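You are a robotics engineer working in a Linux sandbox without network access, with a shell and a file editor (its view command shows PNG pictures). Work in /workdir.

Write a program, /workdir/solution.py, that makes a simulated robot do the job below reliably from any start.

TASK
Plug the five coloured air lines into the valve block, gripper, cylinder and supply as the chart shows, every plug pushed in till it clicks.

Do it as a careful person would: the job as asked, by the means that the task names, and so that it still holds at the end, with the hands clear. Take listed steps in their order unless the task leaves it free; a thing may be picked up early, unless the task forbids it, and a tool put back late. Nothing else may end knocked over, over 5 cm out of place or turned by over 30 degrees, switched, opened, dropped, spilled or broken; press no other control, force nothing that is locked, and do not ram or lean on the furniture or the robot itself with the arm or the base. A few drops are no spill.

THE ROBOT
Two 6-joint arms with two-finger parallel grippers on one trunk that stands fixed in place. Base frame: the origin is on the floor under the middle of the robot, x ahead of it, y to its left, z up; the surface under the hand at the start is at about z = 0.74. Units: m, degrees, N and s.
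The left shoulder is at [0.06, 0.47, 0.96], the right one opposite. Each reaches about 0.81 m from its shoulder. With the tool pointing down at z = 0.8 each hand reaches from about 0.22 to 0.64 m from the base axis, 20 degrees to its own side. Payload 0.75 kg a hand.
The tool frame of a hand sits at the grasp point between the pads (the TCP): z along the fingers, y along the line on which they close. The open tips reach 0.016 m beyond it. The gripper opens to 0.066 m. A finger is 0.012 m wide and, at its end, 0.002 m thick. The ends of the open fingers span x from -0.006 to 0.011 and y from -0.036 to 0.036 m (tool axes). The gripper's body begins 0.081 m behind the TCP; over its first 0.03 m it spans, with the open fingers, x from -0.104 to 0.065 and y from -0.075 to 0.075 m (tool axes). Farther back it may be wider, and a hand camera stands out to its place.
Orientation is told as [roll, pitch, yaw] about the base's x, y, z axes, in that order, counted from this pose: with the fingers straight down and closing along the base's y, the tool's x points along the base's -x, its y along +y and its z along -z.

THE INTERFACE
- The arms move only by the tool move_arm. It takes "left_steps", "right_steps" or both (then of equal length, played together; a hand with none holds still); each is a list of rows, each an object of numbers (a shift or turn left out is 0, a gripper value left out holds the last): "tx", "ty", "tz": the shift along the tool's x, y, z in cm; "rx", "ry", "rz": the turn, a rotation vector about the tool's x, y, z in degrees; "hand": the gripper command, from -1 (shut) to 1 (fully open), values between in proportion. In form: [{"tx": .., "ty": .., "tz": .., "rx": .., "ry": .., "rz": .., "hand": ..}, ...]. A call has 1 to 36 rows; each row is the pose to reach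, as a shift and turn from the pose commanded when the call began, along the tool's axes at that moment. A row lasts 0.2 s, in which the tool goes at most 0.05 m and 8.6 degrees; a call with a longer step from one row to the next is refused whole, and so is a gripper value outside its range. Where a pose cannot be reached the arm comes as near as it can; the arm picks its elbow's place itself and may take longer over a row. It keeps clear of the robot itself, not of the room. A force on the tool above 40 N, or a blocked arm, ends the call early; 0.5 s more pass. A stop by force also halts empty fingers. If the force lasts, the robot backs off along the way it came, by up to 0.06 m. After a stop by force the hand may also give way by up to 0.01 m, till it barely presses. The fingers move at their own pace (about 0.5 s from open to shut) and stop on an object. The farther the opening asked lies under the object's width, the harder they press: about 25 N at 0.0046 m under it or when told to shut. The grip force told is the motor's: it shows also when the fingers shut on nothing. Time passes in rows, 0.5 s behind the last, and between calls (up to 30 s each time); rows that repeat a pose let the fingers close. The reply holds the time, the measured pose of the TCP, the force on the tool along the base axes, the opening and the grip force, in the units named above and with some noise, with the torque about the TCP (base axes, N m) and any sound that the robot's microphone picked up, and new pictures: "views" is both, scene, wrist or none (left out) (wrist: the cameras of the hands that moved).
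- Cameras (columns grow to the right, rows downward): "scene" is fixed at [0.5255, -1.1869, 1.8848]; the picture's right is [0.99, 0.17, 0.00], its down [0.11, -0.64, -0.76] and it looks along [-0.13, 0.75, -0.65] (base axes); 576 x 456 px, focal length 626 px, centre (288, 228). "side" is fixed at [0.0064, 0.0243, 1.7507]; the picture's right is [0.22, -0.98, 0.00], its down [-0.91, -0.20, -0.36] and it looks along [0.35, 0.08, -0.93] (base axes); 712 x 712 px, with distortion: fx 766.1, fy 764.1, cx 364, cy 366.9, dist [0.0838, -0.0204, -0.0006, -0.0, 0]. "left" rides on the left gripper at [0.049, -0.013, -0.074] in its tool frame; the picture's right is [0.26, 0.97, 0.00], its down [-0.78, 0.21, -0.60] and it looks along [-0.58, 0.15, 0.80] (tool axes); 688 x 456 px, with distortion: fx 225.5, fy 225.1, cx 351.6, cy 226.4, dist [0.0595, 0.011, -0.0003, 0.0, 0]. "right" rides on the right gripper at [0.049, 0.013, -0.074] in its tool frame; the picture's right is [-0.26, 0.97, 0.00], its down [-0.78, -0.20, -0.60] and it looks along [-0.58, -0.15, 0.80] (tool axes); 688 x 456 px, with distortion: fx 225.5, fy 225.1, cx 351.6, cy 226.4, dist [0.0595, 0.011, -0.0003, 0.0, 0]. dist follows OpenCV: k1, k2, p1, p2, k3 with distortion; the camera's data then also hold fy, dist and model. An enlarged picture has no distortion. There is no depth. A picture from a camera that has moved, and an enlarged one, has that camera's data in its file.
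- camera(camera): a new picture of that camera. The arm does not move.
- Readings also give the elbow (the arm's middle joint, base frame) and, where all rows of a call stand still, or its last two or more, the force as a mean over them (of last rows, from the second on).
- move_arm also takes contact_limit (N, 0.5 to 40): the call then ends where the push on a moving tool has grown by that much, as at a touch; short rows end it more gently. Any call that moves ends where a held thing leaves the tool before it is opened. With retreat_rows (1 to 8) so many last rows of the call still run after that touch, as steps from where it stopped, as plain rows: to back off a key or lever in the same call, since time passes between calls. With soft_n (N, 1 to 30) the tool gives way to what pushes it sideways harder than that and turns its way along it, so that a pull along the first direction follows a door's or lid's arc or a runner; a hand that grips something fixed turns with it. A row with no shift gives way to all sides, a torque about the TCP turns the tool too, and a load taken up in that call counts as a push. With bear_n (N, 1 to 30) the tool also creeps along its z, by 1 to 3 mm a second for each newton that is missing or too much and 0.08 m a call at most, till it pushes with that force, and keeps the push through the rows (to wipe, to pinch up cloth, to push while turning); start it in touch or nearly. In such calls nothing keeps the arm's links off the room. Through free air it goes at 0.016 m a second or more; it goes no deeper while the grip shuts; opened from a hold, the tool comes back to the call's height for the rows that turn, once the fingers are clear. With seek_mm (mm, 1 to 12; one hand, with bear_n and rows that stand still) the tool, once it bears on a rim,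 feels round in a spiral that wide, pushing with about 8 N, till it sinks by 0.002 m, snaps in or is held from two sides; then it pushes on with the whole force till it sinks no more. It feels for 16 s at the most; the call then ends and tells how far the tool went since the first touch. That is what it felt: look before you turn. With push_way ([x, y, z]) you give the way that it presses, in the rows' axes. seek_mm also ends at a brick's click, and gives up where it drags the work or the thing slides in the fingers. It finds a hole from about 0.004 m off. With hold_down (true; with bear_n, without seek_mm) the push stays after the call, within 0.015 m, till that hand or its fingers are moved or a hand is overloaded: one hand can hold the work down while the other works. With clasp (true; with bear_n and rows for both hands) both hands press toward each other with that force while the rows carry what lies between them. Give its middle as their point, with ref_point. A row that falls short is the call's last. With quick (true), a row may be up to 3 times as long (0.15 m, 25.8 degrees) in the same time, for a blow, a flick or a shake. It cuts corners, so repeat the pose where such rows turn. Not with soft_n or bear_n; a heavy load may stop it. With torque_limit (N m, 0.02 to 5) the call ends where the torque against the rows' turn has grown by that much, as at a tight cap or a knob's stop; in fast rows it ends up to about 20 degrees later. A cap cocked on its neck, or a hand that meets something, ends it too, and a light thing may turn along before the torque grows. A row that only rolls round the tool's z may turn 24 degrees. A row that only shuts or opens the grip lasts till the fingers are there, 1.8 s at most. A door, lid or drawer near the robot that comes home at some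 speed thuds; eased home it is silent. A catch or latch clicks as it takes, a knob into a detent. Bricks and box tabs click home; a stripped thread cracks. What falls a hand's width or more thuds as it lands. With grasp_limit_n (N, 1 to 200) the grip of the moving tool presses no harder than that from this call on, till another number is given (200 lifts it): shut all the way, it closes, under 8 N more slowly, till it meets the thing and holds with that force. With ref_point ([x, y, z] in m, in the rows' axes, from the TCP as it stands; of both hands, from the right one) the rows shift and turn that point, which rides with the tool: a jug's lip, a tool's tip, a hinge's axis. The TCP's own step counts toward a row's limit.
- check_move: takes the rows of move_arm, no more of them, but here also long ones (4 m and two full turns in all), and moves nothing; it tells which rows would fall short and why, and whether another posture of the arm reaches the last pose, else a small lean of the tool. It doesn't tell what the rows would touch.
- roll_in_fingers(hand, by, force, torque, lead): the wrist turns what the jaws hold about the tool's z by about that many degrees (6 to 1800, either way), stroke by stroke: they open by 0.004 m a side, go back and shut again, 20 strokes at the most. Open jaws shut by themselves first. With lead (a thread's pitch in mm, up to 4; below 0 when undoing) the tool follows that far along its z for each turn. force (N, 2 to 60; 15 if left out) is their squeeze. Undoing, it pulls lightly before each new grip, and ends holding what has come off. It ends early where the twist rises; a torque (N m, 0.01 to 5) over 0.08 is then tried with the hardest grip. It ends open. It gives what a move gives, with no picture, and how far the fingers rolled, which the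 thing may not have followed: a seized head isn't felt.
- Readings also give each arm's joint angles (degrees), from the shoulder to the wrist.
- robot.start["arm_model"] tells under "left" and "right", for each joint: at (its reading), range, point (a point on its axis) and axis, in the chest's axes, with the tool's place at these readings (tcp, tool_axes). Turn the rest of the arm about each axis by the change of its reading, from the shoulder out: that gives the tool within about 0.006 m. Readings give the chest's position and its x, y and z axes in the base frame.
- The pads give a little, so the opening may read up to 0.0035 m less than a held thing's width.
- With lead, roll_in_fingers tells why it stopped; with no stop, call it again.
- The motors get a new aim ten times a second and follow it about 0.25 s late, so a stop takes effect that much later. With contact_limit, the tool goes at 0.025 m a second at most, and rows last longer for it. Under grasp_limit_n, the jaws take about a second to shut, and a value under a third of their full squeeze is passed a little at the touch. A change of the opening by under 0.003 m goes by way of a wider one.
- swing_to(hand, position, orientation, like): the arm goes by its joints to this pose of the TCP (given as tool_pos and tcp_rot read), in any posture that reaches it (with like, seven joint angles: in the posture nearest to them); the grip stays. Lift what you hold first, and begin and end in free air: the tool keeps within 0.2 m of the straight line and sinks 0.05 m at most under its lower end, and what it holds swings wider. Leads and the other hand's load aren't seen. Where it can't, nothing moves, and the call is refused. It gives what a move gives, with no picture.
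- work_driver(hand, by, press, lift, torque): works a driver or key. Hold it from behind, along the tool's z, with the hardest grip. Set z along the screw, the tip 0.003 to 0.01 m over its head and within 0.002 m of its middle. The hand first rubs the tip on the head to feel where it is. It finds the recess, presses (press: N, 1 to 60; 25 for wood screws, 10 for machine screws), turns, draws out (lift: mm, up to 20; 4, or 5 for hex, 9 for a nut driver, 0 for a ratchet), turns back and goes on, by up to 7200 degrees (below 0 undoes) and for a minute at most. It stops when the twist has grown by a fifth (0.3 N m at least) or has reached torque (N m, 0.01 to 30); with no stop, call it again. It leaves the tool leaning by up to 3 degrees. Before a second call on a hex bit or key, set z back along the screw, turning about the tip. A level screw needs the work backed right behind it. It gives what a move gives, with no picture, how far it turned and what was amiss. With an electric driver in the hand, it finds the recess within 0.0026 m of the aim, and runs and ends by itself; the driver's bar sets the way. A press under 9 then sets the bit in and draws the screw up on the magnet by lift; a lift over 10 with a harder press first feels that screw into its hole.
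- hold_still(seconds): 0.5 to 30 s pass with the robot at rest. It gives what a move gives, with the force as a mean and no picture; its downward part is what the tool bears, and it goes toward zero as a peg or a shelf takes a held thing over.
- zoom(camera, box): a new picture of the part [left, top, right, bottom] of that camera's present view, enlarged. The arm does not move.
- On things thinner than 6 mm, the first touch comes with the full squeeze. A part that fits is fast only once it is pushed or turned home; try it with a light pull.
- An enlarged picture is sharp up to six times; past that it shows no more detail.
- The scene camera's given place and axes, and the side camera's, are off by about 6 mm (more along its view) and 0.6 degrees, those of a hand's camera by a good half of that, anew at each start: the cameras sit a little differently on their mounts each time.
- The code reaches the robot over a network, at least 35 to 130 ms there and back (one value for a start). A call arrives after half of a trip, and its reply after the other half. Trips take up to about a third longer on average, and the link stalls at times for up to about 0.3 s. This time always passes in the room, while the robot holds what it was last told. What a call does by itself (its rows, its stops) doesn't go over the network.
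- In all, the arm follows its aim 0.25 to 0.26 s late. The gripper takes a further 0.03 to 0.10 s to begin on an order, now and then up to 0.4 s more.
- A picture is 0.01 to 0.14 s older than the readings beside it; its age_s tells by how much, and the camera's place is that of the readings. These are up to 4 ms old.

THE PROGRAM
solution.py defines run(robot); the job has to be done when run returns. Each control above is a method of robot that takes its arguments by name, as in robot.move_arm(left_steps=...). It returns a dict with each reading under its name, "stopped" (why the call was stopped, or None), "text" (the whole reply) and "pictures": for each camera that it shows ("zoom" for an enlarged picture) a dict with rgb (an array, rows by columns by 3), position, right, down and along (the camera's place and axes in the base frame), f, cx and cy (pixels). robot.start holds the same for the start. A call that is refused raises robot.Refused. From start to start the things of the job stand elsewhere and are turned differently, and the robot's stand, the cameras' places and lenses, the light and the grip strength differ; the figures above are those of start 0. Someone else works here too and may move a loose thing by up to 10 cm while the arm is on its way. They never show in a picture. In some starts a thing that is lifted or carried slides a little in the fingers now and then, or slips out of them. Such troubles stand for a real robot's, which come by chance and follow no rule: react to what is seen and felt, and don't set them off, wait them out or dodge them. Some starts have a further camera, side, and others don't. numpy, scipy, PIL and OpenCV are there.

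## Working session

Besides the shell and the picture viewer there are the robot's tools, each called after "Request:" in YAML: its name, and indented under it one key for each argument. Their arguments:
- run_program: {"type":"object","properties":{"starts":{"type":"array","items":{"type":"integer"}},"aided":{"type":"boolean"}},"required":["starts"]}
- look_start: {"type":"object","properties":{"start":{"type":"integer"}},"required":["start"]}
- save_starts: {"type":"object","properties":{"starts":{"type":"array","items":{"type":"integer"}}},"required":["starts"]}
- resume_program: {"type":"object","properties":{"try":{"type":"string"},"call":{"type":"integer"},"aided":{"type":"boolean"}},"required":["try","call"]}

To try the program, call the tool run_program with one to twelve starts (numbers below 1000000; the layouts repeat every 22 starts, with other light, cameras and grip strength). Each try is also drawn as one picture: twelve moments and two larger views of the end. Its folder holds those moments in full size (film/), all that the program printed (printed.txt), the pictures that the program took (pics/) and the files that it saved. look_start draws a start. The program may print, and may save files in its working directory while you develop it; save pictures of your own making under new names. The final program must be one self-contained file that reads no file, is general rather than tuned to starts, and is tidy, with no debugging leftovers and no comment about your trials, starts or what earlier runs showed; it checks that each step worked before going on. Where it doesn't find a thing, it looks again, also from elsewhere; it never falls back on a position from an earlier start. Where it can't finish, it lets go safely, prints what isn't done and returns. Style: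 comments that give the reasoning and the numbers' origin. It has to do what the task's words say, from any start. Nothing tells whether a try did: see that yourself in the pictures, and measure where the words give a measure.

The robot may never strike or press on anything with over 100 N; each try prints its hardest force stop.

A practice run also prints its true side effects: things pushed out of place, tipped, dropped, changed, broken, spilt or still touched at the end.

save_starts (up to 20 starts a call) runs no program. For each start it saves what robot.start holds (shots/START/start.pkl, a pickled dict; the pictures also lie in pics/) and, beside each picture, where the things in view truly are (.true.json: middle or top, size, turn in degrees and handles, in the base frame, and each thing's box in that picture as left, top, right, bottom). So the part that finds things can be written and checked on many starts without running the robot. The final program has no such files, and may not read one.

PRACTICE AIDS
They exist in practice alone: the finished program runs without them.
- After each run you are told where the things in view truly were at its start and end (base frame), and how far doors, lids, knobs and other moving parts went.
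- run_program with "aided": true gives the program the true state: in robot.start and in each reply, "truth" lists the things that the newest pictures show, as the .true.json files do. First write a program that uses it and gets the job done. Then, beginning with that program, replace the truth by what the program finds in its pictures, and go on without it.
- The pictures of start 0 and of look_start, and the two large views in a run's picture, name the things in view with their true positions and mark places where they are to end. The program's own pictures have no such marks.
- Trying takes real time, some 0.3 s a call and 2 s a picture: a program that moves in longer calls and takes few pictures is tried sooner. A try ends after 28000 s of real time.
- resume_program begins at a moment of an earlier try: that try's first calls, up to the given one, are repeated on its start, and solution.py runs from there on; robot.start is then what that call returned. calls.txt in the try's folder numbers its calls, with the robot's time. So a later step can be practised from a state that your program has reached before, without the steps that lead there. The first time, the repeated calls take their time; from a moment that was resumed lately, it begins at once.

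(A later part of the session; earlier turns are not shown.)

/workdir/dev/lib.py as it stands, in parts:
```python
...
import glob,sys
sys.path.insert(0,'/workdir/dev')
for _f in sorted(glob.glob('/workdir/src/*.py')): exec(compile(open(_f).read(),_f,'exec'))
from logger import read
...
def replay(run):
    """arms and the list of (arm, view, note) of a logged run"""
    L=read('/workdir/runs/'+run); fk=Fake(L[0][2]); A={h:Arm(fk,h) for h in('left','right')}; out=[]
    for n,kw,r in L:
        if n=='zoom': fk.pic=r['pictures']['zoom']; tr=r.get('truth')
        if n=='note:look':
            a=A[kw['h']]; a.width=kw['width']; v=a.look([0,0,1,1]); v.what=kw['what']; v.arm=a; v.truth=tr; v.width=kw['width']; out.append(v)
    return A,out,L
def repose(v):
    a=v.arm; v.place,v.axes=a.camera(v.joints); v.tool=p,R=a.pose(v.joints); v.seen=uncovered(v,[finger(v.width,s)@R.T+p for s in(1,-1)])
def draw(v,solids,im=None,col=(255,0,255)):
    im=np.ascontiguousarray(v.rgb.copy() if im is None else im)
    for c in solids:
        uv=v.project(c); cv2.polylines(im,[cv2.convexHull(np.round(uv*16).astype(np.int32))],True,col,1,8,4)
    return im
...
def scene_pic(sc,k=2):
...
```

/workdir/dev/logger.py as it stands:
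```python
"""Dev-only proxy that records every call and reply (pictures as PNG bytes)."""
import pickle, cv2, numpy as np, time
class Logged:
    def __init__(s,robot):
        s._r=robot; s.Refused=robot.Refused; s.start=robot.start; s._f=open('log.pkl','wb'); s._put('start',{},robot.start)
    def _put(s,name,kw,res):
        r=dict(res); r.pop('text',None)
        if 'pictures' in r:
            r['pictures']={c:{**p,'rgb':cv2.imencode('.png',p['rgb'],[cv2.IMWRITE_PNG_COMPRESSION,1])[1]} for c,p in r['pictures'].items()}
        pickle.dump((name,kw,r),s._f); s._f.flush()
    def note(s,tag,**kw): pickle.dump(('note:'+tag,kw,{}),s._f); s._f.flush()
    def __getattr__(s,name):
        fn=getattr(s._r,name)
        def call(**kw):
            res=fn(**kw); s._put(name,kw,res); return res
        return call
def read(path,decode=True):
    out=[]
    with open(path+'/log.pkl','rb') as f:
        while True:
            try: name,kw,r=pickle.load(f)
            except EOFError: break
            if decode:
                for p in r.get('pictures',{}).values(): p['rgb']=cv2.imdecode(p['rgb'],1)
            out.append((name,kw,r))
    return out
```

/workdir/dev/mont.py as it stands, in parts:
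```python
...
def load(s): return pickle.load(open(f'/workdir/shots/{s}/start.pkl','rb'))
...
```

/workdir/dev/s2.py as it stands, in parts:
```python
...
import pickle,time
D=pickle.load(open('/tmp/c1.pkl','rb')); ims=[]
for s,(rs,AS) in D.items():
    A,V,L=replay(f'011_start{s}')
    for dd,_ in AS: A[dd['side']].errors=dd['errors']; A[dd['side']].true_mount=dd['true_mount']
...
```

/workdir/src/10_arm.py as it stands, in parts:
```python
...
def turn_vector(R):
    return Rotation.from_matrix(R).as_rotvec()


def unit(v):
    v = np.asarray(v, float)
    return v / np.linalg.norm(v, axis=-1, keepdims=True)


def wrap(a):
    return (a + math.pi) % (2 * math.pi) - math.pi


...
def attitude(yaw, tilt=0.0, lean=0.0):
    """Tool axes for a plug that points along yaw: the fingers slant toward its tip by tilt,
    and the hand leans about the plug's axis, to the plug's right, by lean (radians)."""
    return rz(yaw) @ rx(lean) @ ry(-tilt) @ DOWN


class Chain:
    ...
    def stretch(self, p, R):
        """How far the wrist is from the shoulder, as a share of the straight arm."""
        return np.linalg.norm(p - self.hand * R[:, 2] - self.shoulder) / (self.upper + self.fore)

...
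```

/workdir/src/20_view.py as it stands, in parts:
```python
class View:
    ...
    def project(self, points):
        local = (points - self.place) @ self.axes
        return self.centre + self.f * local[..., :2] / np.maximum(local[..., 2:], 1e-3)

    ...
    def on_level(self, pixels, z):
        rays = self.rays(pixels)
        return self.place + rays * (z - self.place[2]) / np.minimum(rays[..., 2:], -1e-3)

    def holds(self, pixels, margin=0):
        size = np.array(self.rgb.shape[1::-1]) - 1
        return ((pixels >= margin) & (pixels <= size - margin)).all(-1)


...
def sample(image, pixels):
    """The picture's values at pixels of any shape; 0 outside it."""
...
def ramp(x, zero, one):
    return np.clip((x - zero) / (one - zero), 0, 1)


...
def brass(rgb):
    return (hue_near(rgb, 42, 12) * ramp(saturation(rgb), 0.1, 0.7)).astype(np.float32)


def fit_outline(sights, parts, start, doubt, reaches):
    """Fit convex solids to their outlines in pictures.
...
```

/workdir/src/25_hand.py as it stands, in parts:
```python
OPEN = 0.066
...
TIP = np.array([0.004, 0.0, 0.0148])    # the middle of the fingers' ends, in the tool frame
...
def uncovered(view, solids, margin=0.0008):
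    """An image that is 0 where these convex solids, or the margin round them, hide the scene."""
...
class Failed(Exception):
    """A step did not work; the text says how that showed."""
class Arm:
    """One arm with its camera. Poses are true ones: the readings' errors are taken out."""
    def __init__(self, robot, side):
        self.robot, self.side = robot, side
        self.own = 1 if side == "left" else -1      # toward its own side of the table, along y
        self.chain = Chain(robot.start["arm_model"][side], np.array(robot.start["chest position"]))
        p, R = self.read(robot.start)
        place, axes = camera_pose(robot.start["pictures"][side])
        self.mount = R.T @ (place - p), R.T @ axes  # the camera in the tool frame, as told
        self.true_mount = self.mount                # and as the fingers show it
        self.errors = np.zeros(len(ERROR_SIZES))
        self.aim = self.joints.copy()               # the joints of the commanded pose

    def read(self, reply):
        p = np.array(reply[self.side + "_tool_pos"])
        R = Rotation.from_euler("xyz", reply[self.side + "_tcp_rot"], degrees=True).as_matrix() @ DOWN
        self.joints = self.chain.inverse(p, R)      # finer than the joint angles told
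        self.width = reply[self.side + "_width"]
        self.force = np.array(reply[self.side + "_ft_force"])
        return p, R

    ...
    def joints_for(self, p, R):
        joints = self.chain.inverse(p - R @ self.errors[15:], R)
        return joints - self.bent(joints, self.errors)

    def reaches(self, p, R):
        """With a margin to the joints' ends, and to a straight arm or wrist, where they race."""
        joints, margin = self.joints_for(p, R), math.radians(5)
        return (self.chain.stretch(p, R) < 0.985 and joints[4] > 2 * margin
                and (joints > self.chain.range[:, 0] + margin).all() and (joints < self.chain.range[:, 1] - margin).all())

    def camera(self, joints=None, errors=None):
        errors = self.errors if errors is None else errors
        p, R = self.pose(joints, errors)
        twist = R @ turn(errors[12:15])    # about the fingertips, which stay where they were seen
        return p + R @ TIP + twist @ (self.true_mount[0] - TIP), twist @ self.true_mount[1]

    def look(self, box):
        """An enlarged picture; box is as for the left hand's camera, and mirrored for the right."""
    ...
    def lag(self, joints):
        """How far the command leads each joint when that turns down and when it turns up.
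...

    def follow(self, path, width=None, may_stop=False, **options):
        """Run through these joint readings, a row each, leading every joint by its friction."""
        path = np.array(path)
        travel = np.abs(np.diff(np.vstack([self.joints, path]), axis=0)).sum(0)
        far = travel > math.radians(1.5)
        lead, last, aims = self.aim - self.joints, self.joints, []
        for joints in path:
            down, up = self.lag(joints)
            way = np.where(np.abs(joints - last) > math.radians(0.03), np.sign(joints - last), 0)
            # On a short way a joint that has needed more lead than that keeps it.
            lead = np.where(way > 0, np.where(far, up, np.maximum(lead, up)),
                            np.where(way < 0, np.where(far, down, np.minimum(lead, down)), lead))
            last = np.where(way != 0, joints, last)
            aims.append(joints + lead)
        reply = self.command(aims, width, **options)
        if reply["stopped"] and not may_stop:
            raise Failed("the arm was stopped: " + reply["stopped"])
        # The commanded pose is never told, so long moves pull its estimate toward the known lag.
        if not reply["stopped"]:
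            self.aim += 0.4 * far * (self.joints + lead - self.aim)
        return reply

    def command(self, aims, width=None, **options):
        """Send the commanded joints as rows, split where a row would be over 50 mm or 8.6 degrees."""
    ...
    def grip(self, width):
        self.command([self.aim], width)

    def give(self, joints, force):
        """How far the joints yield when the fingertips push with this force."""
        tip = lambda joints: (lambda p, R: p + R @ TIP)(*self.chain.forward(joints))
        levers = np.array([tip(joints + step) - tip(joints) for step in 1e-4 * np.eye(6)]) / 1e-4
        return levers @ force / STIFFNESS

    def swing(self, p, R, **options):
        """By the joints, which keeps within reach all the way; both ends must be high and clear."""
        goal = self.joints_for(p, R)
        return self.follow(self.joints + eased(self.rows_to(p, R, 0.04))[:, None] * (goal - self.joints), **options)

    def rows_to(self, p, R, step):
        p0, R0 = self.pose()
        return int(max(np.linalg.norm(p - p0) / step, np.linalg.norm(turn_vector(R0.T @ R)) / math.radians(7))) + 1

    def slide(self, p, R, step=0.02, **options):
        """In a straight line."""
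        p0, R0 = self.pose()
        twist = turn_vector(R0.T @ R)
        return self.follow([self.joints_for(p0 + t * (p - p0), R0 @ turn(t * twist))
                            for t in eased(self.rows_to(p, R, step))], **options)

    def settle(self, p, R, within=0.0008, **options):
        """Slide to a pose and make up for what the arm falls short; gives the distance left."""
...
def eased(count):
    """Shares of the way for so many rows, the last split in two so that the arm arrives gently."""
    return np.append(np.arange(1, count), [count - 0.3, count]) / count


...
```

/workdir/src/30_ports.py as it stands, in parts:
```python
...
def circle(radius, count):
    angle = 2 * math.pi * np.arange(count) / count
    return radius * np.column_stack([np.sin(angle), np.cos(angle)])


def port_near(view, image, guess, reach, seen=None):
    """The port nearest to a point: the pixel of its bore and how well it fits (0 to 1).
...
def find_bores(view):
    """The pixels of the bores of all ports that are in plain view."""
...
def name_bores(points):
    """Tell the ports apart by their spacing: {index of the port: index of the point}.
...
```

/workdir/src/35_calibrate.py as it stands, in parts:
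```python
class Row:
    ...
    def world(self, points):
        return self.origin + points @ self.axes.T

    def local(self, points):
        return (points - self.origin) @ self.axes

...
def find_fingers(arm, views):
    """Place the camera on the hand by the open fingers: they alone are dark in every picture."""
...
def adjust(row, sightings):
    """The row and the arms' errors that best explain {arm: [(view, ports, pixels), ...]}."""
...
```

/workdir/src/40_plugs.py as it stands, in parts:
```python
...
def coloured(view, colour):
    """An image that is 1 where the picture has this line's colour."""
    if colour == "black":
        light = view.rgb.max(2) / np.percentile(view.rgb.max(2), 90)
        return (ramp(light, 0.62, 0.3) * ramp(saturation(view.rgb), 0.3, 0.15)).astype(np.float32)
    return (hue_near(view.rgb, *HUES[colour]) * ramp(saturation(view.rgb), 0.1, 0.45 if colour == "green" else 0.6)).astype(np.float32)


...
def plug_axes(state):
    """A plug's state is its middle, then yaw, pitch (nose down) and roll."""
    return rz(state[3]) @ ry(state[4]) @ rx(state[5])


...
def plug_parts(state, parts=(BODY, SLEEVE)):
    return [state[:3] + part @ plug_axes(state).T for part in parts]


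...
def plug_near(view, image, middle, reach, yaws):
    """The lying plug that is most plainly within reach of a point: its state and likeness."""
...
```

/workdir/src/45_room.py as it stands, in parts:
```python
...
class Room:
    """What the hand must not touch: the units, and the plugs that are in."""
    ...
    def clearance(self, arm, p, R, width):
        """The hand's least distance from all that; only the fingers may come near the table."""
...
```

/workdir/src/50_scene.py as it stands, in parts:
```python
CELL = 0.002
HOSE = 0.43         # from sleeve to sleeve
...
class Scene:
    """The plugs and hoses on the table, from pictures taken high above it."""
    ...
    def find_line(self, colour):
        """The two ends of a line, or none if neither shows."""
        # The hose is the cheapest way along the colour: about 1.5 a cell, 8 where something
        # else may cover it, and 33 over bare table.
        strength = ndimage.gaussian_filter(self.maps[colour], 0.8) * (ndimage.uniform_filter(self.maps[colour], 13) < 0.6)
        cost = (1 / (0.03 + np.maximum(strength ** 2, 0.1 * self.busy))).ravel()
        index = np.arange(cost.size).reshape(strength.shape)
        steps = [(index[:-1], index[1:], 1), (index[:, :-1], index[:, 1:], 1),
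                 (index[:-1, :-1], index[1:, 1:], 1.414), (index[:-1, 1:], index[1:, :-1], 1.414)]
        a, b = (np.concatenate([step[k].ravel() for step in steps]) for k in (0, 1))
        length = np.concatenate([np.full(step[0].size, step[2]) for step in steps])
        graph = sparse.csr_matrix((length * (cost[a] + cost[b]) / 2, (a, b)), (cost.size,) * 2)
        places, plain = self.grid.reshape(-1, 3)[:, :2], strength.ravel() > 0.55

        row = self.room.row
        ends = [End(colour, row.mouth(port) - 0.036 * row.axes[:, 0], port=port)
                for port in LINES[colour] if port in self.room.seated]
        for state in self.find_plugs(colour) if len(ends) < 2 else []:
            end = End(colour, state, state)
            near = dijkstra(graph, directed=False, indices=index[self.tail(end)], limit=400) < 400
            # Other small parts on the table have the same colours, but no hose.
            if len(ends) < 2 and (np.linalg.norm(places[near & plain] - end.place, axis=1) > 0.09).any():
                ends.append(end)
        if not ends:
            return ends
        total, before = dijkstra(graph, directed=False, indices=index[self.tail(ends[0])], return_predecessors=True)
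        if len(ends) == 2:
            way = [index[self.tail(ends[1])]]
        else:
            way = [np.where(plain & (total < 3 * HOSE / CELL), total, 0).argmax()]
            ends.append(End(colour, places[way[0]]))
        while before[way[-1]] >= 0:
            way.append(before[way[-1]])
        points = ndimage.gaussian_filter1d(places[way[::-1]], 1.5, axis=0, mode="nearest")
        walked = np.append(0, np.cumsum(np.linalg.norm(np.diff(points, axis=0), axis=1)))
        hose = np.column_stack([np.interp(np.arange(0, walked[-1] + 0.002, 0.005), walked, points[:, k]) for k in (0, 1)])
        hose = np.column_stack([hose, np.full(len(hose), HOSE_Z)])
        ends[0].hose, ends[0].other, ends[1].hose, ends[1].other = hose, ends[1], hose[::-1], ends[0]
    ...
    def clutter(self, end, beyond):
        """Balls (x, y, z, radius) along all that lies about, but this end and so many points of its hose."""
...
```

```bash
cd /workdir && python3 - <<'E'
def sub(f,a,b):
    s=open(f).read(); assert a in s,(f,a); open(f,'w').write(s.replace(a,b))
f='src/50_scene.py'
sub(f,'''        # The hose is the cheapest way along the colour: about 1.5 a cell, 8 where something
        # else may cover it, and 33 over bare table.
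        strength = ndimage.gaussian_filter(self.maps[colour], 0.8) * (ndimage.uniform_filter(self.maps[colour], 13) < 0.6)
''','''        # The hose is the cheapest way along the colour: about 1 a cell (blurred, its middle
        # reads 0.6), 8 where something else may cover it, and 33 over bare table.
        strength = ndimage.gaussian_filter(self.maps[colour], 0.8) / 0.6 * (ndimage.uniform_filter(self.maps[colour], 13) < 0.6)
''')
sub(f,"limit=400) < 400","limit=300) < 300")
sub(f,"total < 3 * HOSE / CELL","total < 2 * HOSE / CELL")
f='src/45_room.py'
s=open(f).read()
s+='''
    def travel(self, arm, p, R, width=None):
        """Through free air: the TCP goes straight, so a held line is never stretched on the way,
        and the hand turns as its joints would by themselves, which keeps them in their ranges.
        Where that comes too near to anything, the way bows up and back."""
        start, goal = arm.pose()[0], arm.joints_for(p, R)
        count = max(arm.rows_to(p, R, 0.04), int(np.abs(goal - arm.joints).max() / math.radians(9)))
        widest = max(arm.width, width or 0)
        enough = min(0.015, *(self.clearance(arm, *arm.pose(joints), widest) - 0.001 for joints in (arm.joints, goal)))
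        ways = []
        for back, up in ((0, 0), (0, 0.03), (0.03, 0.03), (0.03, 0.07), (0.07, 0.07), (0.07, 0.12), (0.12, 0.12)):
            path = []
            for t in eased(count):
                even = arm.joints + t * (goal - arm.joints)
                joints = arm.joints_for(start + t * (p - start) + math.sin(math.pi * t) * np.array([-back, 0, up]), arm.pose(even)[1])
                path.append(np.clip(even + wrap(joints - even), *arm.chain.range.T))
            ways.append((min(self.clearance(arm, *arm.pose(joints), widest) for joints in path), path))
            if ways[-1][0] > enough:
                break
        arm.follow(max(ways, key=lambda way: way[0])[1], width)
'''
open(f,'w').write(s)
E
cat > src/55_survey.py <<'E'

# Parts of a hand camera's picture (as for the left hand).
WIDE_BOX = [121, 0, 581, 215]       # all that the open fingers leave free
TABLE_BOX = [161, 0, 541, 215]
HOVER_BOX = [261, 80, 441, 210]     # round what lies 45 mm beyond the fingertips
GRIP_BOX = [265, 148, 445, 266]     # a held plug, and the port between the fingers


def rest_pose(arm):
    """High over the arm's own corner: out of the other's way and out of its pictures."""
    return np.array([0.25, 0.45 * arm.own, 1.05]), attitude(0)


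def find_row(arm):
    """Look for the ports from well above: the picture, and the row as it shows there."""
    for x, y, tilt in ((0.32, 0.14, 36), (0.27, 0.14, 40), (0.33, 0.24, 32), (0.33, 0.06, 32), (0.36, 0.16, 42), (0.25, 0.28, 40)):
        arm.swing(np.array([x, y * arm.own, 1.04]), attitude(-arm.own * math.radians(15), math.radians(tilt)), width=OPEN)
        view = arm.look(WIDE_BOX)
        points = view.on_level(find_bores(view), PORT_Z)
        names = name_bores(points)
        if len(names) >= 7:    # with fewer, another part of the row may fit as well
            points = points[list(names.values())]
            return view, names, Row(points[:, 0].mean(), (points[:, 1] + ALONG[list(names)]).mean(), 0)
    raise Failed("the row of ports was not found")


def calibration_poses(arm, row, view):
    """Poses near the table that show three ports or more, each as unlike those before as can be."""
    view, random, poses = copy.copy(view), np.random.default_rng(0), []
    for back, y, z, yaw, tilt, lean in random.uniform([0.07, -0.05, 0.87, -95, 0, -30], [0.24, 0.42, 0.98, 95, 40, 30], (1500, 6)):
        p, R = np.array([row.origin[0] - back, y * arm.own, z]), attitude(*np.radians([yaw, tilt, lean]))
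        if arm.reaches(p, R) and arm.chain.stretch(p, R) < 0.96:
            view.place, view.axes = arm.camera(arm.joints_for(p, R))
            pixels, rays = view.project(row.mouths), row.mouths - view.place
            plain = view.holds(pixels, 40) & (sample(view.seen, pixels + [0, 25]) > 0.9)
            if (plain & (unit(rays)[:, 0] > 0.45) & (np.linalg.norm(rays, axis=1) < 0.36)).sum() >= 3:
                poses.append((p, R))
    joints = np.array([arm.joints_for(*pose) for pose in poses]) * [1, 2, 2, 1, 1, 1]
    apart = np.linalg.norm(joints - joints.mean(0), axis=1)
    for _ in poses:
        k = apart.argmax()
        apart = np.minimum(apart, np.linalg.norm(joints - joints[k], axis=1))
        yield poses[k]


def calibrate(arms):
    """Find the row of ports, and from it how far each hand truly is from its readings.

    The readings are some degrees off, which is centimetres at arm's length. The ports are a known
    pattern at a known height, so pictures of them from many postures tell those errors."""
    row, sightings = None, {}
    for arm in arms:
        arm.swing(*rest_pose(arm), width=OPEN)
    for arm in arms:
        first, names, seen_row = find_row(arm)
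        sightings[arm] = [(first, list(names), find_bores(first)[list(names.values())])]
        row, miss = adjust(row or seen_row, sightings)
        views, poses = [first], calibration_poses(arm, row, first)
        for count in (7, 4, 4):
            for pose in sorted(itertools.islice(poses, count), key=lambda pose: -arm.joints_for(*pose)[5]):
                Room(row).travel(arm, *pose)
                view = arm.look(WIDE_BOX)
                views.append(view)
                bores = find_bores(view)
                apart = np.linalg.norm(row.mouths[:, None] - view.on_level(bores, PORT_Z), axis=2)
                ports = np.flatnonzero(apart.min(1, initial=1) < 0.018)    # under half their least spacing
                if len(ports):
                    sightings[arm].append((view, ports, bores[apart[ports].argmin(1)]))
                    row, miss = adjust(row, sightings)
            fingers = find_fingers(arm, views)
            row, miss = adjust(row, sightings)
            if len(sightings[arm]) >= 7 and miss < 0.0007 and fingers > 0.6:
                break
        Room(row).travel(arm, *rest_pose(arm))
    return row


def survey(arms, room, shift=0.0):
    """Each hand looks down on its half of the table: at the near edge, then up to the units."""
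    views = []
    for arm in arms:
        for back, tilt in ((0.17, -10), (0.14, 12)):
            p = room.row.world(np.array([-back, shift - ALONG[-1] / 2 + 0.2 * arm.own, 0.35]))
            R = attitude(-arm.own * math.radians(15), math.radians(tilt))
            for _ in range(20):
                if arm.chain.stretch(p, R) > 0.97:
                    p += 0.01 * unit(arm.chain.shoulder - p)
            room.travel(arm, p, R, OPEN)
            views.append(arm.look(TABLE_BOX))
        room.travel(arm, *rest_pose(arm))
    return Scene(views, room)
E
cat > src/60_plan.py <<'E'

HOVER = 0.045       # how far over a grasp the hand takes a last look
PLUG_WIDTH = 0.0138
LET_GO = 0.024      # the opening that frees a plug
SEATED = -0.0135    # a seated plug's middle, from the mouth: its nipple is 9 mm deep
STAND_OFF = np.array([-0.09, 0, 0.02])    # from the mouth to where a plug is carried


class Grasp:
    """A way to take something that lies on the table, by a point along its axis."""

    def __init__(self, arm, tilt, lean, width, along, least=0.003):
        self.arm, self.tilt, self.lean, self.width, self.along, self.least = arm, tilt, lean, width, along, least

    def pose(self, state):
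        """The tips go down to 1 mm over the table, but at least so far past the axis."""
        R = attitude(state[3], self.tilt, self.lean)
        lowest = -0.005 * abs(R[2, 0]) - (self.width / 2 + 0.0012) * abs(R[2, 1])    # corner under the tips' middle
        point = state[:3] + self.along * plug_axes(state)[:, 0]
        depth = np.clip((point[2] + lowest - TABLE - 0.001) / -R[2, 2], self.least, 0.006)
        return point + depth * R[:, 2] - R @ TIP, R

    def hold(self, state):
        p, R = self.pose(state)
        return Hold(self.arm, np.array([*(state[:3] - p) @ R @ DOWN, 0, self.tilt, 0]))

    def gap(self, state, balls):
        """How far these balls are from the wedge that the open fingers take up and close over."""
        p, R = self.pose(state)
        x, y, z = ((balls[:, :3] - p) @ R - TIP).T
        up = np.maximum(-z, 0)
        outside = np.maximum(np.maximum(x - 0.17 * up, -x - 0.37 * up) - 0.005, np.abs(y) - self.width / 2 - 0.0012 - 0.5 * up)
        return (np.maximum(outside, z) - balls[:, 3]).min(initial=1)


class Hold:
    """How a plug sits in a hand: its state in the axes that the hand has at attitude(0)."""

    def __init__(self, arm, state):
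        self.arm, self.state = arm, state

    def pose(self, middle, yaw, lean):
        """The tool's pose that holds the plug level there."""
        axes = rz(yaw) @ rx(lean) @ plug_axes(self.state * [1, 1, 1, 1, 1, 0]).T
        return middle - axes @ self.state[:3], axes @ DOWN

    def parts(self, tool, state, parts=(BODY, SLEEVE)):
        return [tool[0] + part @ (tool[1] @ DOWN).T for part in plug_parts(state, parts)]


def lean_at_port(room, hold, port):
    """The cost and the lean with which a hand can best push a held plug into a port, or None."""
    arm, row, options = hold.arm, room.row, []
    for lean in np.radians([0, 8, -8, 16, -16, 24, -24, 32, -32, 40, -40]):
        p, R = hold.pose(row.mouth(port) + SEATED * row.axes[:, 0], row.yaw, lean)
        if arm.reaches(p, R) and arm.reaches(p + STAND_OFF, R) and arm.reaches(p - HOVER * R[:, 2], R):
            room_left = min(room.clearance(arm, p - back * R[:, 2], R, LET_GO) for back in (0, 0.02))
            if room_left > 0.002:
                options.append((abs(lean) + ramp(arm.chain.stretch(p, R), 0.93, 0.985) + ramp(room_left, 0.006, 0.002), lean))
    return min(options, default=None)


def grasp_options(scene, end, state, arms, clutter):
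    """The ways to take a plug that lies so, each with its cost, the cheapest first."""
    options = []
    near = clutter[np.linalg.norm(clutter[:, :2] - state[:2], axis=1) < 0.07]
    for arm, tilt, lean in itertools.product(arms, (20, 12, 28, 36), (0, 10, -10, 20, -20, 28, -28)):
        p, R = Grasp(arm, *np.radians([tilt, lean]), 0.022, -0.003).pose(state)
        if not (arm.reaches(p, R) and arm.reaches(p - HOVER * R[:, 2], R)):
            continue
        strain = ramp(arm.chain.stretch(p, R), 0.93, 0.985) + (abs(tilt - 20) / 16) ** 2 + (lean / 20) ** 2
        for width, along in itertools.product((0.022, 0.018), (-0.003, -0.007, 0.001)):
            grasp = Grasp(arm, *np.radians([tilt, lean]), width, along)
            gap = grasp.gap(state, near)
            if gap > -0.001:
                options.append((strain + 0.8 * (width < 0.02) + 120 * abs(along + 0.003) + 4 * ramp(gap, 0.004, -0.001), grasp))
    return sorted(options, key=lambda option: option[0])


def room_to_grasp(room, grasp, state):
    p, R = grasp.pose(state)
    return min(room.clearance(grasp.arm, p - back * R[:, 2], R, grasp.width) for back in (0, 0.02, HOVER))


class Planner:
    """Chooses the next move for a scene."""

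    def __init__(self, scene, arms, failures):
        self.scene, self.room, self.arms, self.failures = scene, scene.room, arms, failures
        self.leans = {}

    def port_cost(self, grasp, port):
        """What it costs to take a plug so held into a port; None if that can't be done."""
        key = grasp.arm, grasp.tilt, grasp.along, port
        if key not in self.leans:
            level = Grasp(grasp.arm, grasp.tilt, 0, grasp.width, grasp.along)
            self.leans[key] = lean_at_port(self.room, level.hold(np.array([0, 0, LYING_Z, 0, 0, 0])), port)
        return self.leans[key] and self.leans[key][0]

    def direct(self, end, state, port, clutter):
        """The cost and the grasp that best take a plug from where it lies into a port, or None."""
        best = None
        for cost, grasp in grasp_options(self.scene, end, state, self.arms, clutter):
            if best and cost > best[0]:
                break
            at_port = self.port_cost(grasp, port)
            if at_port is not None and not (best and cost + at_port > best[0]):
                room_left = room_to_grasp(self.room, grasp, state)
                cost += at_port + 3 * ramp(room_left, 0.008, 0.002)
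                if room_left > 0.002 and not (best and cost > best[0]):
                    best = cost, grasp
        return best

    def port_for(self, end):
        """The free port of its line; of two, the left plug gets the left one, so the hose makes no loop."""
        free = [port for port in LINES[end.colour] if port not in self.room.seated]
        return free[0] if end.place[1] > end.other.place[1] else free[-1]

    def choose(self):
        options = []
        for colour, ends in self.scene.ends.items():
            lying = [end for end in ends if end.state is not None]
            ways = [(end, self.direct(end, end.state, self.port_for(end), self.scene.clutter(end, 8))) for end in lying]
            begun = any(end.port for end in ends)
            for end, way in ways:
                if way:
                    whole = begun or len(ways) == 2 and all(way for _, way in ways)
                    nearness = max(end.place[0] for end in ends) - self.room.row.origin[0]
                    options.append((way[0] - 20 * begun - 10 * whole - 10 * nearness * (not begun) + 5 * self.failures.count(colour), end, way[1]))
        if options:
            _, end, grasp = min(options, key=lambda option: option[0])
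            return end, grasp, self.port_for(end)
E
cat > src/70_work.py <<'E'

def look_at_plug(arm, colour, state):
    """From just above, where the plug lies that is expected about here."""
    view = arm.look(HOVER_BOX)
    image = coloured(view, colour)
    rough, likeness = plug_near(view, image, state, 0.01, state[3] + np.radians([-20, -10, 0, 10, 20]))
    if likeness < 0.4:
        raise Failed(f"the {colour} plug is not where it was seen")
    exact, share = fit_outline([(view, image, view.seen)], plug_parts, rough,
                               np.array([0.002, 0.002, 0.0007, 0.1, 0.05, 0.1]), (0.003, 0.002, 0.0015, 0.001, 0.001))
    return exact if share > 0.4 else rough


def look_at_hold(hold, colour, doubt):
    """Measure how the plug sits in the fingers; gives the picture."""
    view = hold.arm.look(GRIP_BOX)
    sights = [(view, coloured(view, colour), view.seen)]
    # The pads keep it centred and straight between them; it can only slide and pitch.
    state, share = fit_outline(sights, lambda state: hold.parts(view.tool, state), hold.state,
                               np.array([doubt, 0.0004, doubt, 0.015, 40 * doubt, 0.1]), (0.004, 0.003, 0.002, 0.001, 0.001, 0.001))
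    if share < 0.35:
        raise Failed(f"the {colour} plug does not show in the fingers as it should")
    hold.state = state
    return view


def pick(room, end, grasp):
    """Take a lying plug and lift it; gives how it is held."""
    arm = grasp.arm
    p, R = grasp.pose(end.state)
    room.travel(arm, p - HOVER * R[:, 2] + [0, 0, 0.02], R, 0.026)
    arm.slide(p - HOVER * R[:, 2], R)
    state = look_at_plug(arm, end.colour, end.state)
    if np.linalg.norm(state[:2] - end.state[:2]) > 0.008 or abs(wrap(state[3] - end.state[3])) > 0.3:
        raise Failed(f"the {end.colour} plug has moved")
    p, R = grasp.pose(state)
    arm.settle(p - 0.016 * R[:, 2], R, width=grasp.width)
    arm.settle(p, R, within=0.001, step=0.006)
    arm.grip(0)
    if abs(arm.width - PLUG_WIDTH + 0.0005) > 0.002:
        raise Failed(f"the fingers did not close on the {end.colour} plug alone")
    now, axes = arm.pose()
    hold = Hold(arm, np.array([*(state[:3] - now) @ axes @ DOWN * [1, 0, 1], 0, grasp.tilt, 0]))
    arm.slide(p - HOVER * R[:, 2], R, step=0.012)
    look_at_hold(hold, end.colour, 0.0015)
    return hold


def look_at_port(room, hold, colour, port, lean):
    """With the plug held before it, where the mouth is."""
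    arm, row = hold.arm, room.row
    mouth = row.mouth(port)
    view = look_at_hold(hold, colour, 0.001)
    seen = view.seen * uncovered(view, hold.parts(view.tool, hold.state, (BODY, *STEEL)))
    pixel, fit = port_near(view, brass(view.rgb), mouth, 0.007, seen)
    if fit < 0.6:
        return None
    # The picture tells a ray. Along it, the port's height is known better than its distance.
    ray, trust = view.rays(pixel), np.array([1 / 0.002, 0, 1 / 0.001]) ** 2
    return view.place + ray * (ray * trust @ (mouth - view.place)) / (ray * trust @ ray)


def viewpoints(room, hold, port, lean, camera):
    """Places for the plug's middle from which the port shows between the fingers, the best first."""
    arm, row = hold.arm, room.row
    mouth = row.mouth(port)
    rim = mouth + np.column_stack([np.zeros(24), np.vstack([circle(0.0038, 12), circle(0.007, 12)])])
    tool = camera.tool
    seen = camera.seen * uncovered(camera, hold.parts(tool, hold.state, (BODY, *STEEL)))
    places = []
    for back, side in itertools.product((0.012, 0.016, 0.021), np.arange(-0.008, 0.0081, 0.002)):
        middle = mouth + row.axes @ rx(lean) @ [-NOSE - back, side, 0]
        p, R = hold.pose(middle, row.yaw, lean)
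        shown = sample(seen, camera.project(tool[0] + (rim - p) @ R @ tool[1].T)).mean()
        places.append((shown - 5 * back - 10 * abs(side), middle))
    return [middle for _, middle in sorted(places, key=lambda place: -place[0])]


def push_home(arm, p, R, way):
    """From the pose with the nipple at the mouth, push in with a rising force till it clicks."""
    for depth, force in ((2, 0), (4, 4), (6, 8), (8, 12), (9, 16), (9.5, 20), (10, 24), (10, 28)):
        joints = arm.joints_for(p + depth / 1000 * way, R)
        reply = arm.follow([joints], push=arm.give(joints, force * way), may_stop=True)
        if "snap" in reply["heard"]:
            return True
        if reply["stopped"] or force >= 8 and (arm.pose()[0] - p) @ way < 0.002:
            return False    # on the rim
    return False


def plug_in(room, hold, colour, port):
    """Carry a held plug to its port and push it in till it clicks."""
    arm, row = hold.arm, room.row
    way = row.axes[:, 0]
    best = lean_at_port(room, hold, port)
    if best is None:
        raise Failed(f"the {colour} plug sits in the fingers so that it can't reach {port}")
    lean = best[1]
    room.travel(arm, *hold.pose(row.mouth(port) + STAND_OFF, row.yaw, lean))
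    for attempt, lift in enumerate((0, 0.0015, -0.0015, 0.003, -0.003)):
        arm.slide(*hold.pose(viewpoints(room, hold, port, lean, hold.view)[3 * attempt], row.yaw, lean))
        mouth = look_at_port(room, hold, colour, port, lean)
        if mouth is None:
            continue
        p, R = hold.pose(mouth - NOSE * way + rx(lean) @ [0, 0, lift], row.yaw, lean)
        arm.settle(p - 0.004 * way, R, within=0.0007)
        if push_home(arm, p, R, way):
            arm.relax()
            arm.grip(LET_GO)
            p, R = arm.pose()
            arm.slide(p - HOVER * R[:, 2], R, step=0.012)
            return
        arm.relax()
        arm.slide(p - 0.012 * way, R, step=0.008)
    raise Failed(f"the {colour} plug did not click into {port}")


def put_down(room, hold, middle, yaw, lean=0.0):
    arm = hold.arm
    p, R = hold.pose(np.array([*middle[:2], LYING_Z + 0.002]), yaw, lean)
    room.travel(arm, p + [0, 0, 0.045], R)
    arm.slide(p, R, step=0.012, may_stop=True)
    arm.grip(LET_GO)
    arm.slide(p - HOVER * R[:, 2], R, step=0.012)
E
cat > src/80_run.py <<'E'

def run(robot):
    arms = [Arm(robot, side) for side in ("left", "right")]
    room = Room(calibrate(arms))
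    failures = []
    for _ in range(16):
        scene = survey(arms, room)
        choice = Planner(scene, arms, failures).choose()
        if not choice:
            break
        end, grasp, port = choice
        arm, hold = grasp.arm, None
        try:
            hold = pick(room, end, grasp)
            plug_in(room, hold, end.colour, port)
            room.seated.add(port)
        except Failed as why:
            print(why)
            failures.append(end.colour)
            arm.relax()
            if hold:
                put_down(room, hold, room.row.mouth(port) + [-0.12, 0, 0], 0)
            else:
                arm.grip(LET_GO)
                p, R = arm.pose()
                arm.slide(p - HOVER * R[:, 2], R, may_stop=True)
        p, R = arm.pose()
        room.travel(arm, *rest_pose(arm))
    print("missing:", [port for port in PORTS if port not in room.seated])
E
python3 - <<'E'
def sub(f,a,b):
    s=open(f).read(); assert a in s,(f,a); open(f,'w').write(s.replace(a,b))
f='/workdir/src/25_hand.py'
sub(f,'''        self.aim = self.joints.copy()               # the joints of the commanded pose
''','''        self.aim = self.joints.copy()               # the joints of the commanded pose
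        self.push = np.zeros(6)                     # the part of it that is there to press
''')
sub(f,"def follow(self, path, width=None, may_stop=False, **options):","def follow(self, path, width=None, may_stop=False, push=0.0):")
sub(f,'''        lead, last, aims = self.aim - self.joints, self.joints, []
''','''        lead, last, aims = self.aim - self.push - self.joints, self.joints, []
''')
sub(f,"            aims.append(joints + lead)\n        reply = self.command(aims, width, **options)","            aims.append(joints + lead + push)\n        reply = self.command(aims, width)")
E
sed -n '/def follow/,/def command/p' src/25_hand.py
```

```text
    def follow(self, path, width=None, may_stop=False, push=0.0):
        """Run through these joint readings, a row each, leading every joint by its friction."""
        path = np.array(path)
        travel = np.abs(np.diff(np.vstack([self.joints, path]), axis=0)).sum(0)
        far = travel > math.radians(1.5)
        lead, last, aims = self.aim - self.push - self.joints, self.joints, []
        for joints in path:
            down, up = self.lag(joints)
            way = np.where(np.abs(joints - last) > math.radians(0.03), np.sign(joints - last), 0)
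            # On a short way a joint that has needed more lead than that keeps it.
            lead = np.where(way > 0, np.where(far, up, np.maximum(lead, up)),
                            np.where(way < 0, np.where(far, down, np.minimum(lead, down)), lead))
            last = np.where(way != 0, joints, last)
            aims.append(joints + lead + push)
        reply = self.command(aims, width)
        if reply["stopped"] and not may_stop:
            raise Failed("the arm was stopped: " + reply["stopped"])
        # The commanded pose is never told, so long moves pull its estimate toward the known lag.
        if not reply["stopped"]:
            self.aim += 0.4 * far * (self.joints + lead - self.aim)
        return reply

    def command(self, aims, width=None, **options):
```

```bash
cd /workdir && cat > dev/ed.py <<'E'
def sub(f,a,b):
    f='/workdir/src/'+f if '/' not in f else f
    s=open(f).read(); assert s.count(a)>=1,(f,a); open(f,'w').write(s.replace(a,b))
E
python3 - <<'E'
import sys; sys.path.insert(0,'dev')
from ed import sub
f='25_hand.py'
sub(f,'''        self.push = np.zeros(6)                     # the part of it that is there to press
''','')
sub(f,", may_stop=False, push=0.0):",", may_stop=False):")
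sub(f,"self.aim - self.push - self.joints","self.aim - self.joints")
sub(f,"joints + lead + push","joints + lead")
sub(f,'''    def give(self, joints, force):''','''    def relax(self):
        """Stay here, and press on nothing."""
        self.command([self.joints + np.mean(self.lag(self.joints), 0)])

    def give(self, joints, force):''')
sub(f,"self.command([self.aim], width)","self.command([self.aim] * 2, width)")
f='70_work.py'
sub(f,'''    for depth, force in ((2, 0), (4, 4), (6, 8), (8, 12), (9, 16), (9.5, 20), (10, 24), (10, 28)):
        joints = arm.joints_for(p + depth / 1000 * way, R)
        reply = arm.follow([joints], push=arm.give(joints, force * way), may_stop=True)
''','''    joints = arm.joints_for(p + 0.002 * way, R)
    arm.follow([arm.joints_for(p - 0.001 * way, R), joints])
    lead = arm.aim - joints
    for depth, force in ((4, 4), (6, 8), (8, 12), (9, 16), (9.5, 20), (10, 24), (10, 28)):
        joints = arm.joints_for(p + depth / 1000 * way, R)
        reply = arm.command([joints + lead + arm.give(joints, force * way)])
''')
sub(f,"    hold.state = state\n","    hold.state, hold.view = state, view\n")
sub('60_plan.py',"self.arm, self.state = arm, state\n","self.arm, self.state, self.view = arm, state, None\n")
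E
cat > dev/build.py <<'E'
"""build.py [dev [extra.py]] : src/*.py -> solution.py; with dev the hooks are appended"""
import glob,sys,re
s=''.join(open(f).read().rstrip('\n')+'\n\n\n' for f in sorted(glob.glob('/workdir/src/*.py')))
s=re.sub(r'\n{4,}','\n\n\n',s).rstrip('\n')+'\n'
if len(sys.argv)>1:
    s+='\n\n'+open('/workdir/dev/hooks.py').read()
    for f in sys.argv[2:]: s+='\n\n'+open(f).read()
compile(s,'solution.py','exec'); open('/workdir/solution.py','w').write(s); print(len(s.splitlines()),'lines')
E
cat > dev/hooks.py <<'E'
# ---------------------------------------------------------------- dev hooks
import os,sys,pickle,time,traceback
exec(open('/workdir/dev/viz.py').read())
class D: n=0; t=0; truth={}; log=None; last=None; looks=[]; fits=[]; k=0; arms=[]; room=None
def L(*a):
    D.log.write(f'[{D.n:3d} {D.t:5.0f}] '+' '.join(np.array2string(np.asarray(x),precision=1,suppress_small=True,max_line_width=200) if isinstance(x,np.ndarray) else f'{x:.2f}' if isinstance(x,float) else str(x) for x in a)+'\n'); D.log.flush()
def J(name,im):
    D.k+=1; cv2.imwrite(f'dbg/{D.n:03d}_{name}.jpg',np.clip(im,0,255).astype(np.uint8)[...,::-1],[cv2.IMWRITE_JPEG_QUALITY,88])
class Proxy:
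    def __init__(s,r): s._r=r; s.Refused=r.Refused; s.start=r.start
    def __getattr__(s,name):
        fn=getattr(s._r,name)
        def call(**kw):
            r=fn(**kw); D.n+=1; D.t=r.get('time_s',D.t); D.last=r
            if 'truth' in r: D.truth=r['truth']
            if r.get('stopped'): L('STOP',r['stopped'])
            if r.get('heard'): L('heard',r['heard'])
            return r
        return call
def hook(owner,name,after=None,before=None):
    fn=owner[name] if isinstance(owner,dict) else getattr(owner,name)
    def w(*a,**k):
        if before: before(*a,**k)
        r=fn(*a,**k)
        if after:
            try: after(r,*a,**k)
            except Exception: L('hook error',traceback.format_exc())
        return r
    if isinstance(owner,dict): owner[name]=w
    else: setattr(owner,name,w)
GL=globals()
def near_truth(colour,p):
    c=[np.array(t['centre']) for t in D.truth if t['name']==colour+' hose plug']
    return min(c,key=lambda c:np.linalg.norm(c-p)) if c else p*np.nan
def _look(v,arm,box):
    v.n=D.n; D.view=v
    with open('looks.pkl','ab') as f: pickle.dump(dict(n=D.n,side=arm.side,joints=v.joints,width=arm.width,place=v.place,axes=v.axes,tool=v.tool,f=v.f,centre=v.centre,box=box,truth=[t for t in D.truth if 'plug' in t['name']]),f)
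hook(Arm,'look',_look)
def _fit(r,*a): D.fit=r
hook(GL,'fit_outline',_fit)
def _pn(r,*a): D.pn=r
hook(GL,'port_near',_pn)
def _pl(r,*a): D.pl=r
hook(GL,'plug_near',_pl)
def _adj(r,row,S): D.adj=r[1],[len(s) for s in S.values()]
hook(GL,'adjust',_adj)
def dump(name='state'):
    pickle.dump(dict(row=D.room.row.state,seated=set(D.room.seated),arms=[{k:v for k,v in a.__dict__.items() if k not in('robot','chain')} for a in D.arms]),open(f'dbg/{D.n:03d}_{name}.pkl','wb'))
def _cal(row,arms):
    D.arms=arms; L('calibrated',row.state*1e3,'rms',D.adj[0]*1e3,D.adj[1])
hook(GL,'calibrate',_cal)
def _scene(r,sc,views,room):
    D.room=room; D.scene=sc; dump()
    L('scene',[v.n for v in views],' '.join(f"{c[:3]}:{''.join('S' if e.port else 'L' if e.state is not None else '?' for e in E)}{len(E[0].hose)*5 if E else 0}" for c,E in sc.ends.items()))
    J('scene',scene_pic(sc)[::-1,::-1])
hook(Scene,'__init__',_scene)
def _pick0(room,end,g,*a):
    L('PICK',end.colour,g.arm.side,'at',room.row.local(end.state[:3])[:2]*1e3,'yaw',round(math.degrees(end.state[3])),'tilt/lean',np.degrees([g.tilt,g.lean]),'w/along',np.array([g.width,g.along])*1e3)
def _pick(h,room,end,g,*a): L(' picked width',g.arm.width*1e3)
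hook(GL,'pick',_pick,_pick0)
def _hover(x,arm,colour,state):
    L(' hover like',float(D.pl[1]),'share',float(D.fit[1]),'moved',(x[:3]-state[:3])*1e3,np.degrees(x[3:]-state[3:]),'vs truth',(x[:3]-near_truth(colour,x[:3]))*1e3)
    J('hover',draw(D.view,plug_parts(x)))
hook(GL,'look_at_plug',_hover)
def _hold(v,hold,colour,doubt):
    c=hold.parts(v.tool,hold.state,(np.zeros((1,3)),))[0][0]
    L(' hold share',float(D.fit[1]),hold.state[:3]*1e3,np.degrees(hold.state[3:]),'vs truth',(c-near_truth(colour,c))*1e3)
    if doubt>0.0011: J('hold',draw(v,hold.parts(v.tool,hold.state,(BODY,SLEEVE,*STEEL))))
hook(GL,'look_at_hold',_hold)
def _port(m,room,hold,colour,port,lean):
    v=D.view; L(' port',port,'lean',round(math.degrees(lean)),'fit',D.pn[1],None if m is None else (m-room.row.mouth(port))*1e3)
    im=draw(v,hold.parts(v.tool,hold.state,(BODY,SLEEVE,*STEEL)))
    c=m if m is not None else room.row.mouth(port)
    J('port',draw(v,[c+np.c_[np.zeros(24),circle(r,24)] for r in(0.0038,0.008)],im,(0,255,255)))
hook(GL,'look_at_port',_port)
def _push0(arm,p,R,way): D.push=arm,p,R,way; L(' push from',(arm.pose()[0]-p)*1e3,np.degrees(turn_vector(arm.pose()[1]@R.T)))
def _push(ok,arm,p,R,way): D.push=None; L(' pushed',ok)
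D.push=None
hook(GL,'push_home',_push,_push0)
def _cmd(r,arm,aims,width=None,**k):
    if D.push: L('   at',(arm.pose()[0]-D.push[1])*1e3,'F',arm.force,'w',arm.width*1e3)
hook(Arm,'command',_cmd)
def _settle(left,arm,p,R,**k): L('  settle',(arm.pose()[0]-p)*1e3,'F',arm.force)
hook(Arm,'settle',_settle)
_print=print
def print(*a): L('SAY',*a); _print(*a)
_run=run
def run(robot):
    os.makedirs('dbg',exist_ok=True); D.log=open('log.txt','w'); D.n=0; D.t=0; t=time.time()
    try: _run(Proxy(robot))
    finally: L('end; real',time.time()-t,'cpu',time.process_time())
E
python3 - <<'E'
s=open('/workdir/dev/lib.py').read()
i=s.index('def draw(')
open('/workdir/dev/viz.py','w').write(s[i:])
open('/workdir/dev/lib.py','w').write(s[:i]+"exec(open('/workdir/dev/viz.py').read())\n")
E
python3 dev/build.py dev && python3 - <<'E'
import sys; sys.path.insert(0,'/workdir/dev')
from lib import *
import pickle,time
D=pickle.load(open('/tmp/c1.pkl','rb'))
for s,(rs,AS) in D.items():
    A,V,L=replay(f'011_start{s}')
    for dd,_ in AS: A[dd['side']].errors=dd['errors']; A[dd['side']].true_mount=dd['true_mount']
    W=[v for v in V if v.what=='row'][0]; repose(W); t=time.time()
    P=list(itertools.islice(calibration_poses(A['left'],Row(*rs),W),7)); print('cal',round(time.time()-t,1),len(P))
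    V=[v for v in V if v.what=='survey']
    for v in V: repose(v)
    sc=Scene(V,Room(Row(*rs))); t=time.time(); pl=Planner(sc,list(A.values()),[])
    for c,E in sc.ends.items():
        for e in E:
            w=pl.direct(e,e.state,pl.port_for(e),sc.clutter(e,8)); print('  ',c,e.place,pl.port_for(e),w and (round(w[0],1),w[1].arm.side,np.degrees([w[1].tilt,w[1].lean]),w[1].width,w[1].along))
    print(s,time.time()-t)
E
```

```text
1318 lines
cal 0.4 7
   yellow [ 0.33 -0.18] P (np.float64(3.4), 'right', array([ 12., -28.]), 0.022, -0.003)
   yellow [0.45 0.28] AIR (np.float64(0.2), 'left', array([ 20., -10.]), 0.022, -0.003)
   green [ 0.45 -0.08] B (np.float64(0.7), 'left', array([28., 10.]), 0.022, -0.003)
   green [0.39 0.39] OPEN (np.float64(0.0), 'left', array([20.,  0.]), 0.022, -0.003)
   blue [ 0.28 -0.2 ] A (np.float64(2.2), 'left', array([36., 20.]), 0.022, -0.003)
   blue [0.27 0.28] CLOSE (np.float64(0.0), 'left', array([20.,  0.]), 0.022, -0.003)
   red [ 0.33 -0.26] PULL (np.float64(0.0), 'right', array([20.,  0.]), 0.022, -0.003)
   red [0.31 0.22] C (np.float64(0.1), 'left', array([20.,  0.]), 0.022, -0.003)
   black [0.35 0.26] D (np.float64(0.4), 'left', array([20.,  0.]), 0.022, -0.003)
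   black [ 0.4  -0.21] PUSH (np.float64(0.0), 'right', array([20.,  0.]), 0.022, -0.003)
2 0.21746158599853516
cal 0.3 7
   yellow [ 0.51 -0.19] P (np.float64(1.0), 'right', array([20., 20.]), 0.022, -0.003)
   yellow [0.41 0.28] AIR (np.float64(0.0), 'left', array([20.,  0.]), 0.022, -0.003)
   green [ 0.49 -0.38] B (np.float64(0.1), 'right', array([20.,  0.]), 0.022, -0.003)
   green [0.46 0.07] OPEN None
   blue [ 0.34 -0.31] A (np.float64(0.4), 'right', array([20.,  0.]), 0.022, -0.003)
   blue [0.34 0.16] CLOSE (np.float64(0.1), 'left', array([20.,  0.]), 0.022, -0.003)
   red [ 0.28 -0.34] PULL (np.float64(0.0), 'right', array([20.,  0.]), 0.022, -0.003)
   red [0.28 0.13] C (np.float64(0.2), 'right', array([28.,  0.]), 0.022, -0.003)
   black [0.5  0.11] D None
   black [ 0.41 -0.34] PUSH (np.float64(0.0), 'right', array([20.,  0.]), 0.022, -0.003)
3 0.21673893928527832
cal 0.4 7
   yellow [ 0.45 -0.22] P (np.float64(0.8), 'right', array([20., 10.]), 0.022, -0.003)
   yellow [0.43 0.25] AIR (np.float64(0.0), 'left', array([20.,  0.]), 0.022, -0.003)
   green [ 0.42 -0.11] B (np.float64(0.8), 'right', array([20.,  0.]), 0.022, -0.003)
   green [0.33 0.36] OPEN (np.float64(0.0), 'left', array([20.,  0.]), 0.022, -0.003)
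   blue [ 0.31 -0.06] A (np.float64(0.0), 'left', array([20.,  0.]), 0.022, -0.003)
   blue [0.3  0.42] CLOSE (np.float64(0.0), 'left', array([20.,  0.]), 0.022, -0.003)
   red [ 0.26 -0.21] PULL (np.float64(0.0), 'right', array([20.,  0.]), 0.022, -0.003)
   red [0.27 0.27] C (np.float64(0.1), 'left', array([20.,  0.]), 0.022, -0.003)
   black [ 0.36 -0.2 ] PUSH (np.float64(0.0), 'right', array([20.,  0.]), 0.022, -0.003)
   black [0.37 0.28] D (np.float64(3.0), 'left', array([12., 28.]), 0.022, -0.003)
5 0.20726776123046875
cal 0.3 7
   yellow [ 0.5  -0.27] P (np.float64(0.7), 'right', array([20., 10.]), 0.022, -0.003)
   yellow [0.48 0.2 ] AIR (np.float64(0.0), 'left', array([20.,  0.]), 0.022, -0.003)
   green [ 0.47 -0.19] B (np.float64(0.7), 'right', array([20.,  0.]), 0.022, -0.003)
   green [0.52 0.28] OPEN (np.float64(1.0), 'left', array([ 20., -20.]), 0.022, -0.003)
   blue [ 0.35 -0.07] A (np.float64(0.2), 'left', array([20.,  0.]), 0.022, -0.003)
   blue [0.47 0.39] CLOSE (np.float64(0.0), 'left', array([20.,  0.]), 0.022, -0.003)
   red [ 0.3  -0.35] PULL (np.float64(0.0), 'right', array([20.,  0.]), 0.022, -0.003)
   red [0.31 0.13] C (np.float64(0.4), 'right', array([28.,  0.]), 0.022, -0.003)
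   black [0.44 0.3 ] D None
   black [ 0.55 -0.16] PUSH (np.float64(2.6), 'right', array([20., 28.]), 0.022, -0.007)
11 0.34679746627807617
```

Request:
run_program:
  starts: [5]
  aided: true

```text
start 5: the program ran to its end; ended at 629 s after 462 calls; force stops 0; side effects: none; picture: runs/012_start5/film.png
truly, at the start (base frame, m): red air line middle [0.262, 0.027, 0.743]; red hose plug middle [0.266, 0.264, 0.747], turned -10.0 degrees; red hose plug middle [0.258, -0.21, 0.747], turned -9.0 degrees; blue air line middle [0.302, 0.176, 0.743]; blue hose plug middle [0.299, 0.413, 0.747], turned -7.0 degrees; blue hose plug middle [0.303, -0.062, 0.747], turned -8.0 degrees; yellow air line middle [0.442, 0.012, 0.743]; yellow hose plug middle [0.434, 0.25, 0.747], turned -7.0 degrees; yellow hose plug middle [0.448, -0.225, 0.747], turned -6.0 degrees; black air line middle [0.359, 0.038, 0.743]; black hose plug middle [0.366, 0.275, 0.747], turned -12.0 degrees; black hose plug middle [0.36, -0.199, 0.747], turned -7.0 degrees; green air line middle [0.375, 0.121, 0.743]; green hose plug middle [0.333, 0.354, 0.747], turned 2.0 degrees; green hose plug middle [0.418, -0.113, 0.747], turned 4.0 degrees; air line chart middle [0.674, -0.038, 0.873], turned -89.0 degrees
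truly, at the end (base frame, m): red air line middle [0.374, -0.097, 0.757]; red hose plug middle [0.489, 0.008, 0.78], turned -88.0 degrees; red hose plug middle [0.488, -0.205, 0.779], turned 169.0 degrees; blue air line middle [0.368, 0.182, 0.76]; blue hose plug middle [0.489, 0.218, 0.78], turned 83.0 degrees; blue hose plug middle [0.489, 0.134, 0.78], turned -124.0 degrees; yellow air line middle [0.389, 0.195, 0.757]; yellow hose plug middle [0.488, 0.34, 0.78], turned -94.0 degrees; yellow hose plug middle [0.489, 0.05, 0.78], turned -90.0 degrees; black air line middle [0.419, -0.048, 0.758]; black hose plug middle [0.489, -0.033, 0.78], turned -92.0 degrees; black hose plug middle [0.489, -0.145, 0.78], turned -116.0 degrees; green air line middle [0.447, 0.11, 0.775]; green hose plug middle [0.488, 0.26, 0.78], turned 74.0 degrees; green hose plug middle [0.489, 0.092, 0.78], turned 96.0 degrees; model forearm middle [0.441, -0.544, 0.922], turned to 120.0 degrees (shut 0.0, open 120.0)
truly, parts that move: model forearm turns from 0 (shut) to 120 (open) degrees: 120 at the start, 120 to 120 on the way, 120 at the end
the black plug does not show in the fingers as it should
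missing: []
```

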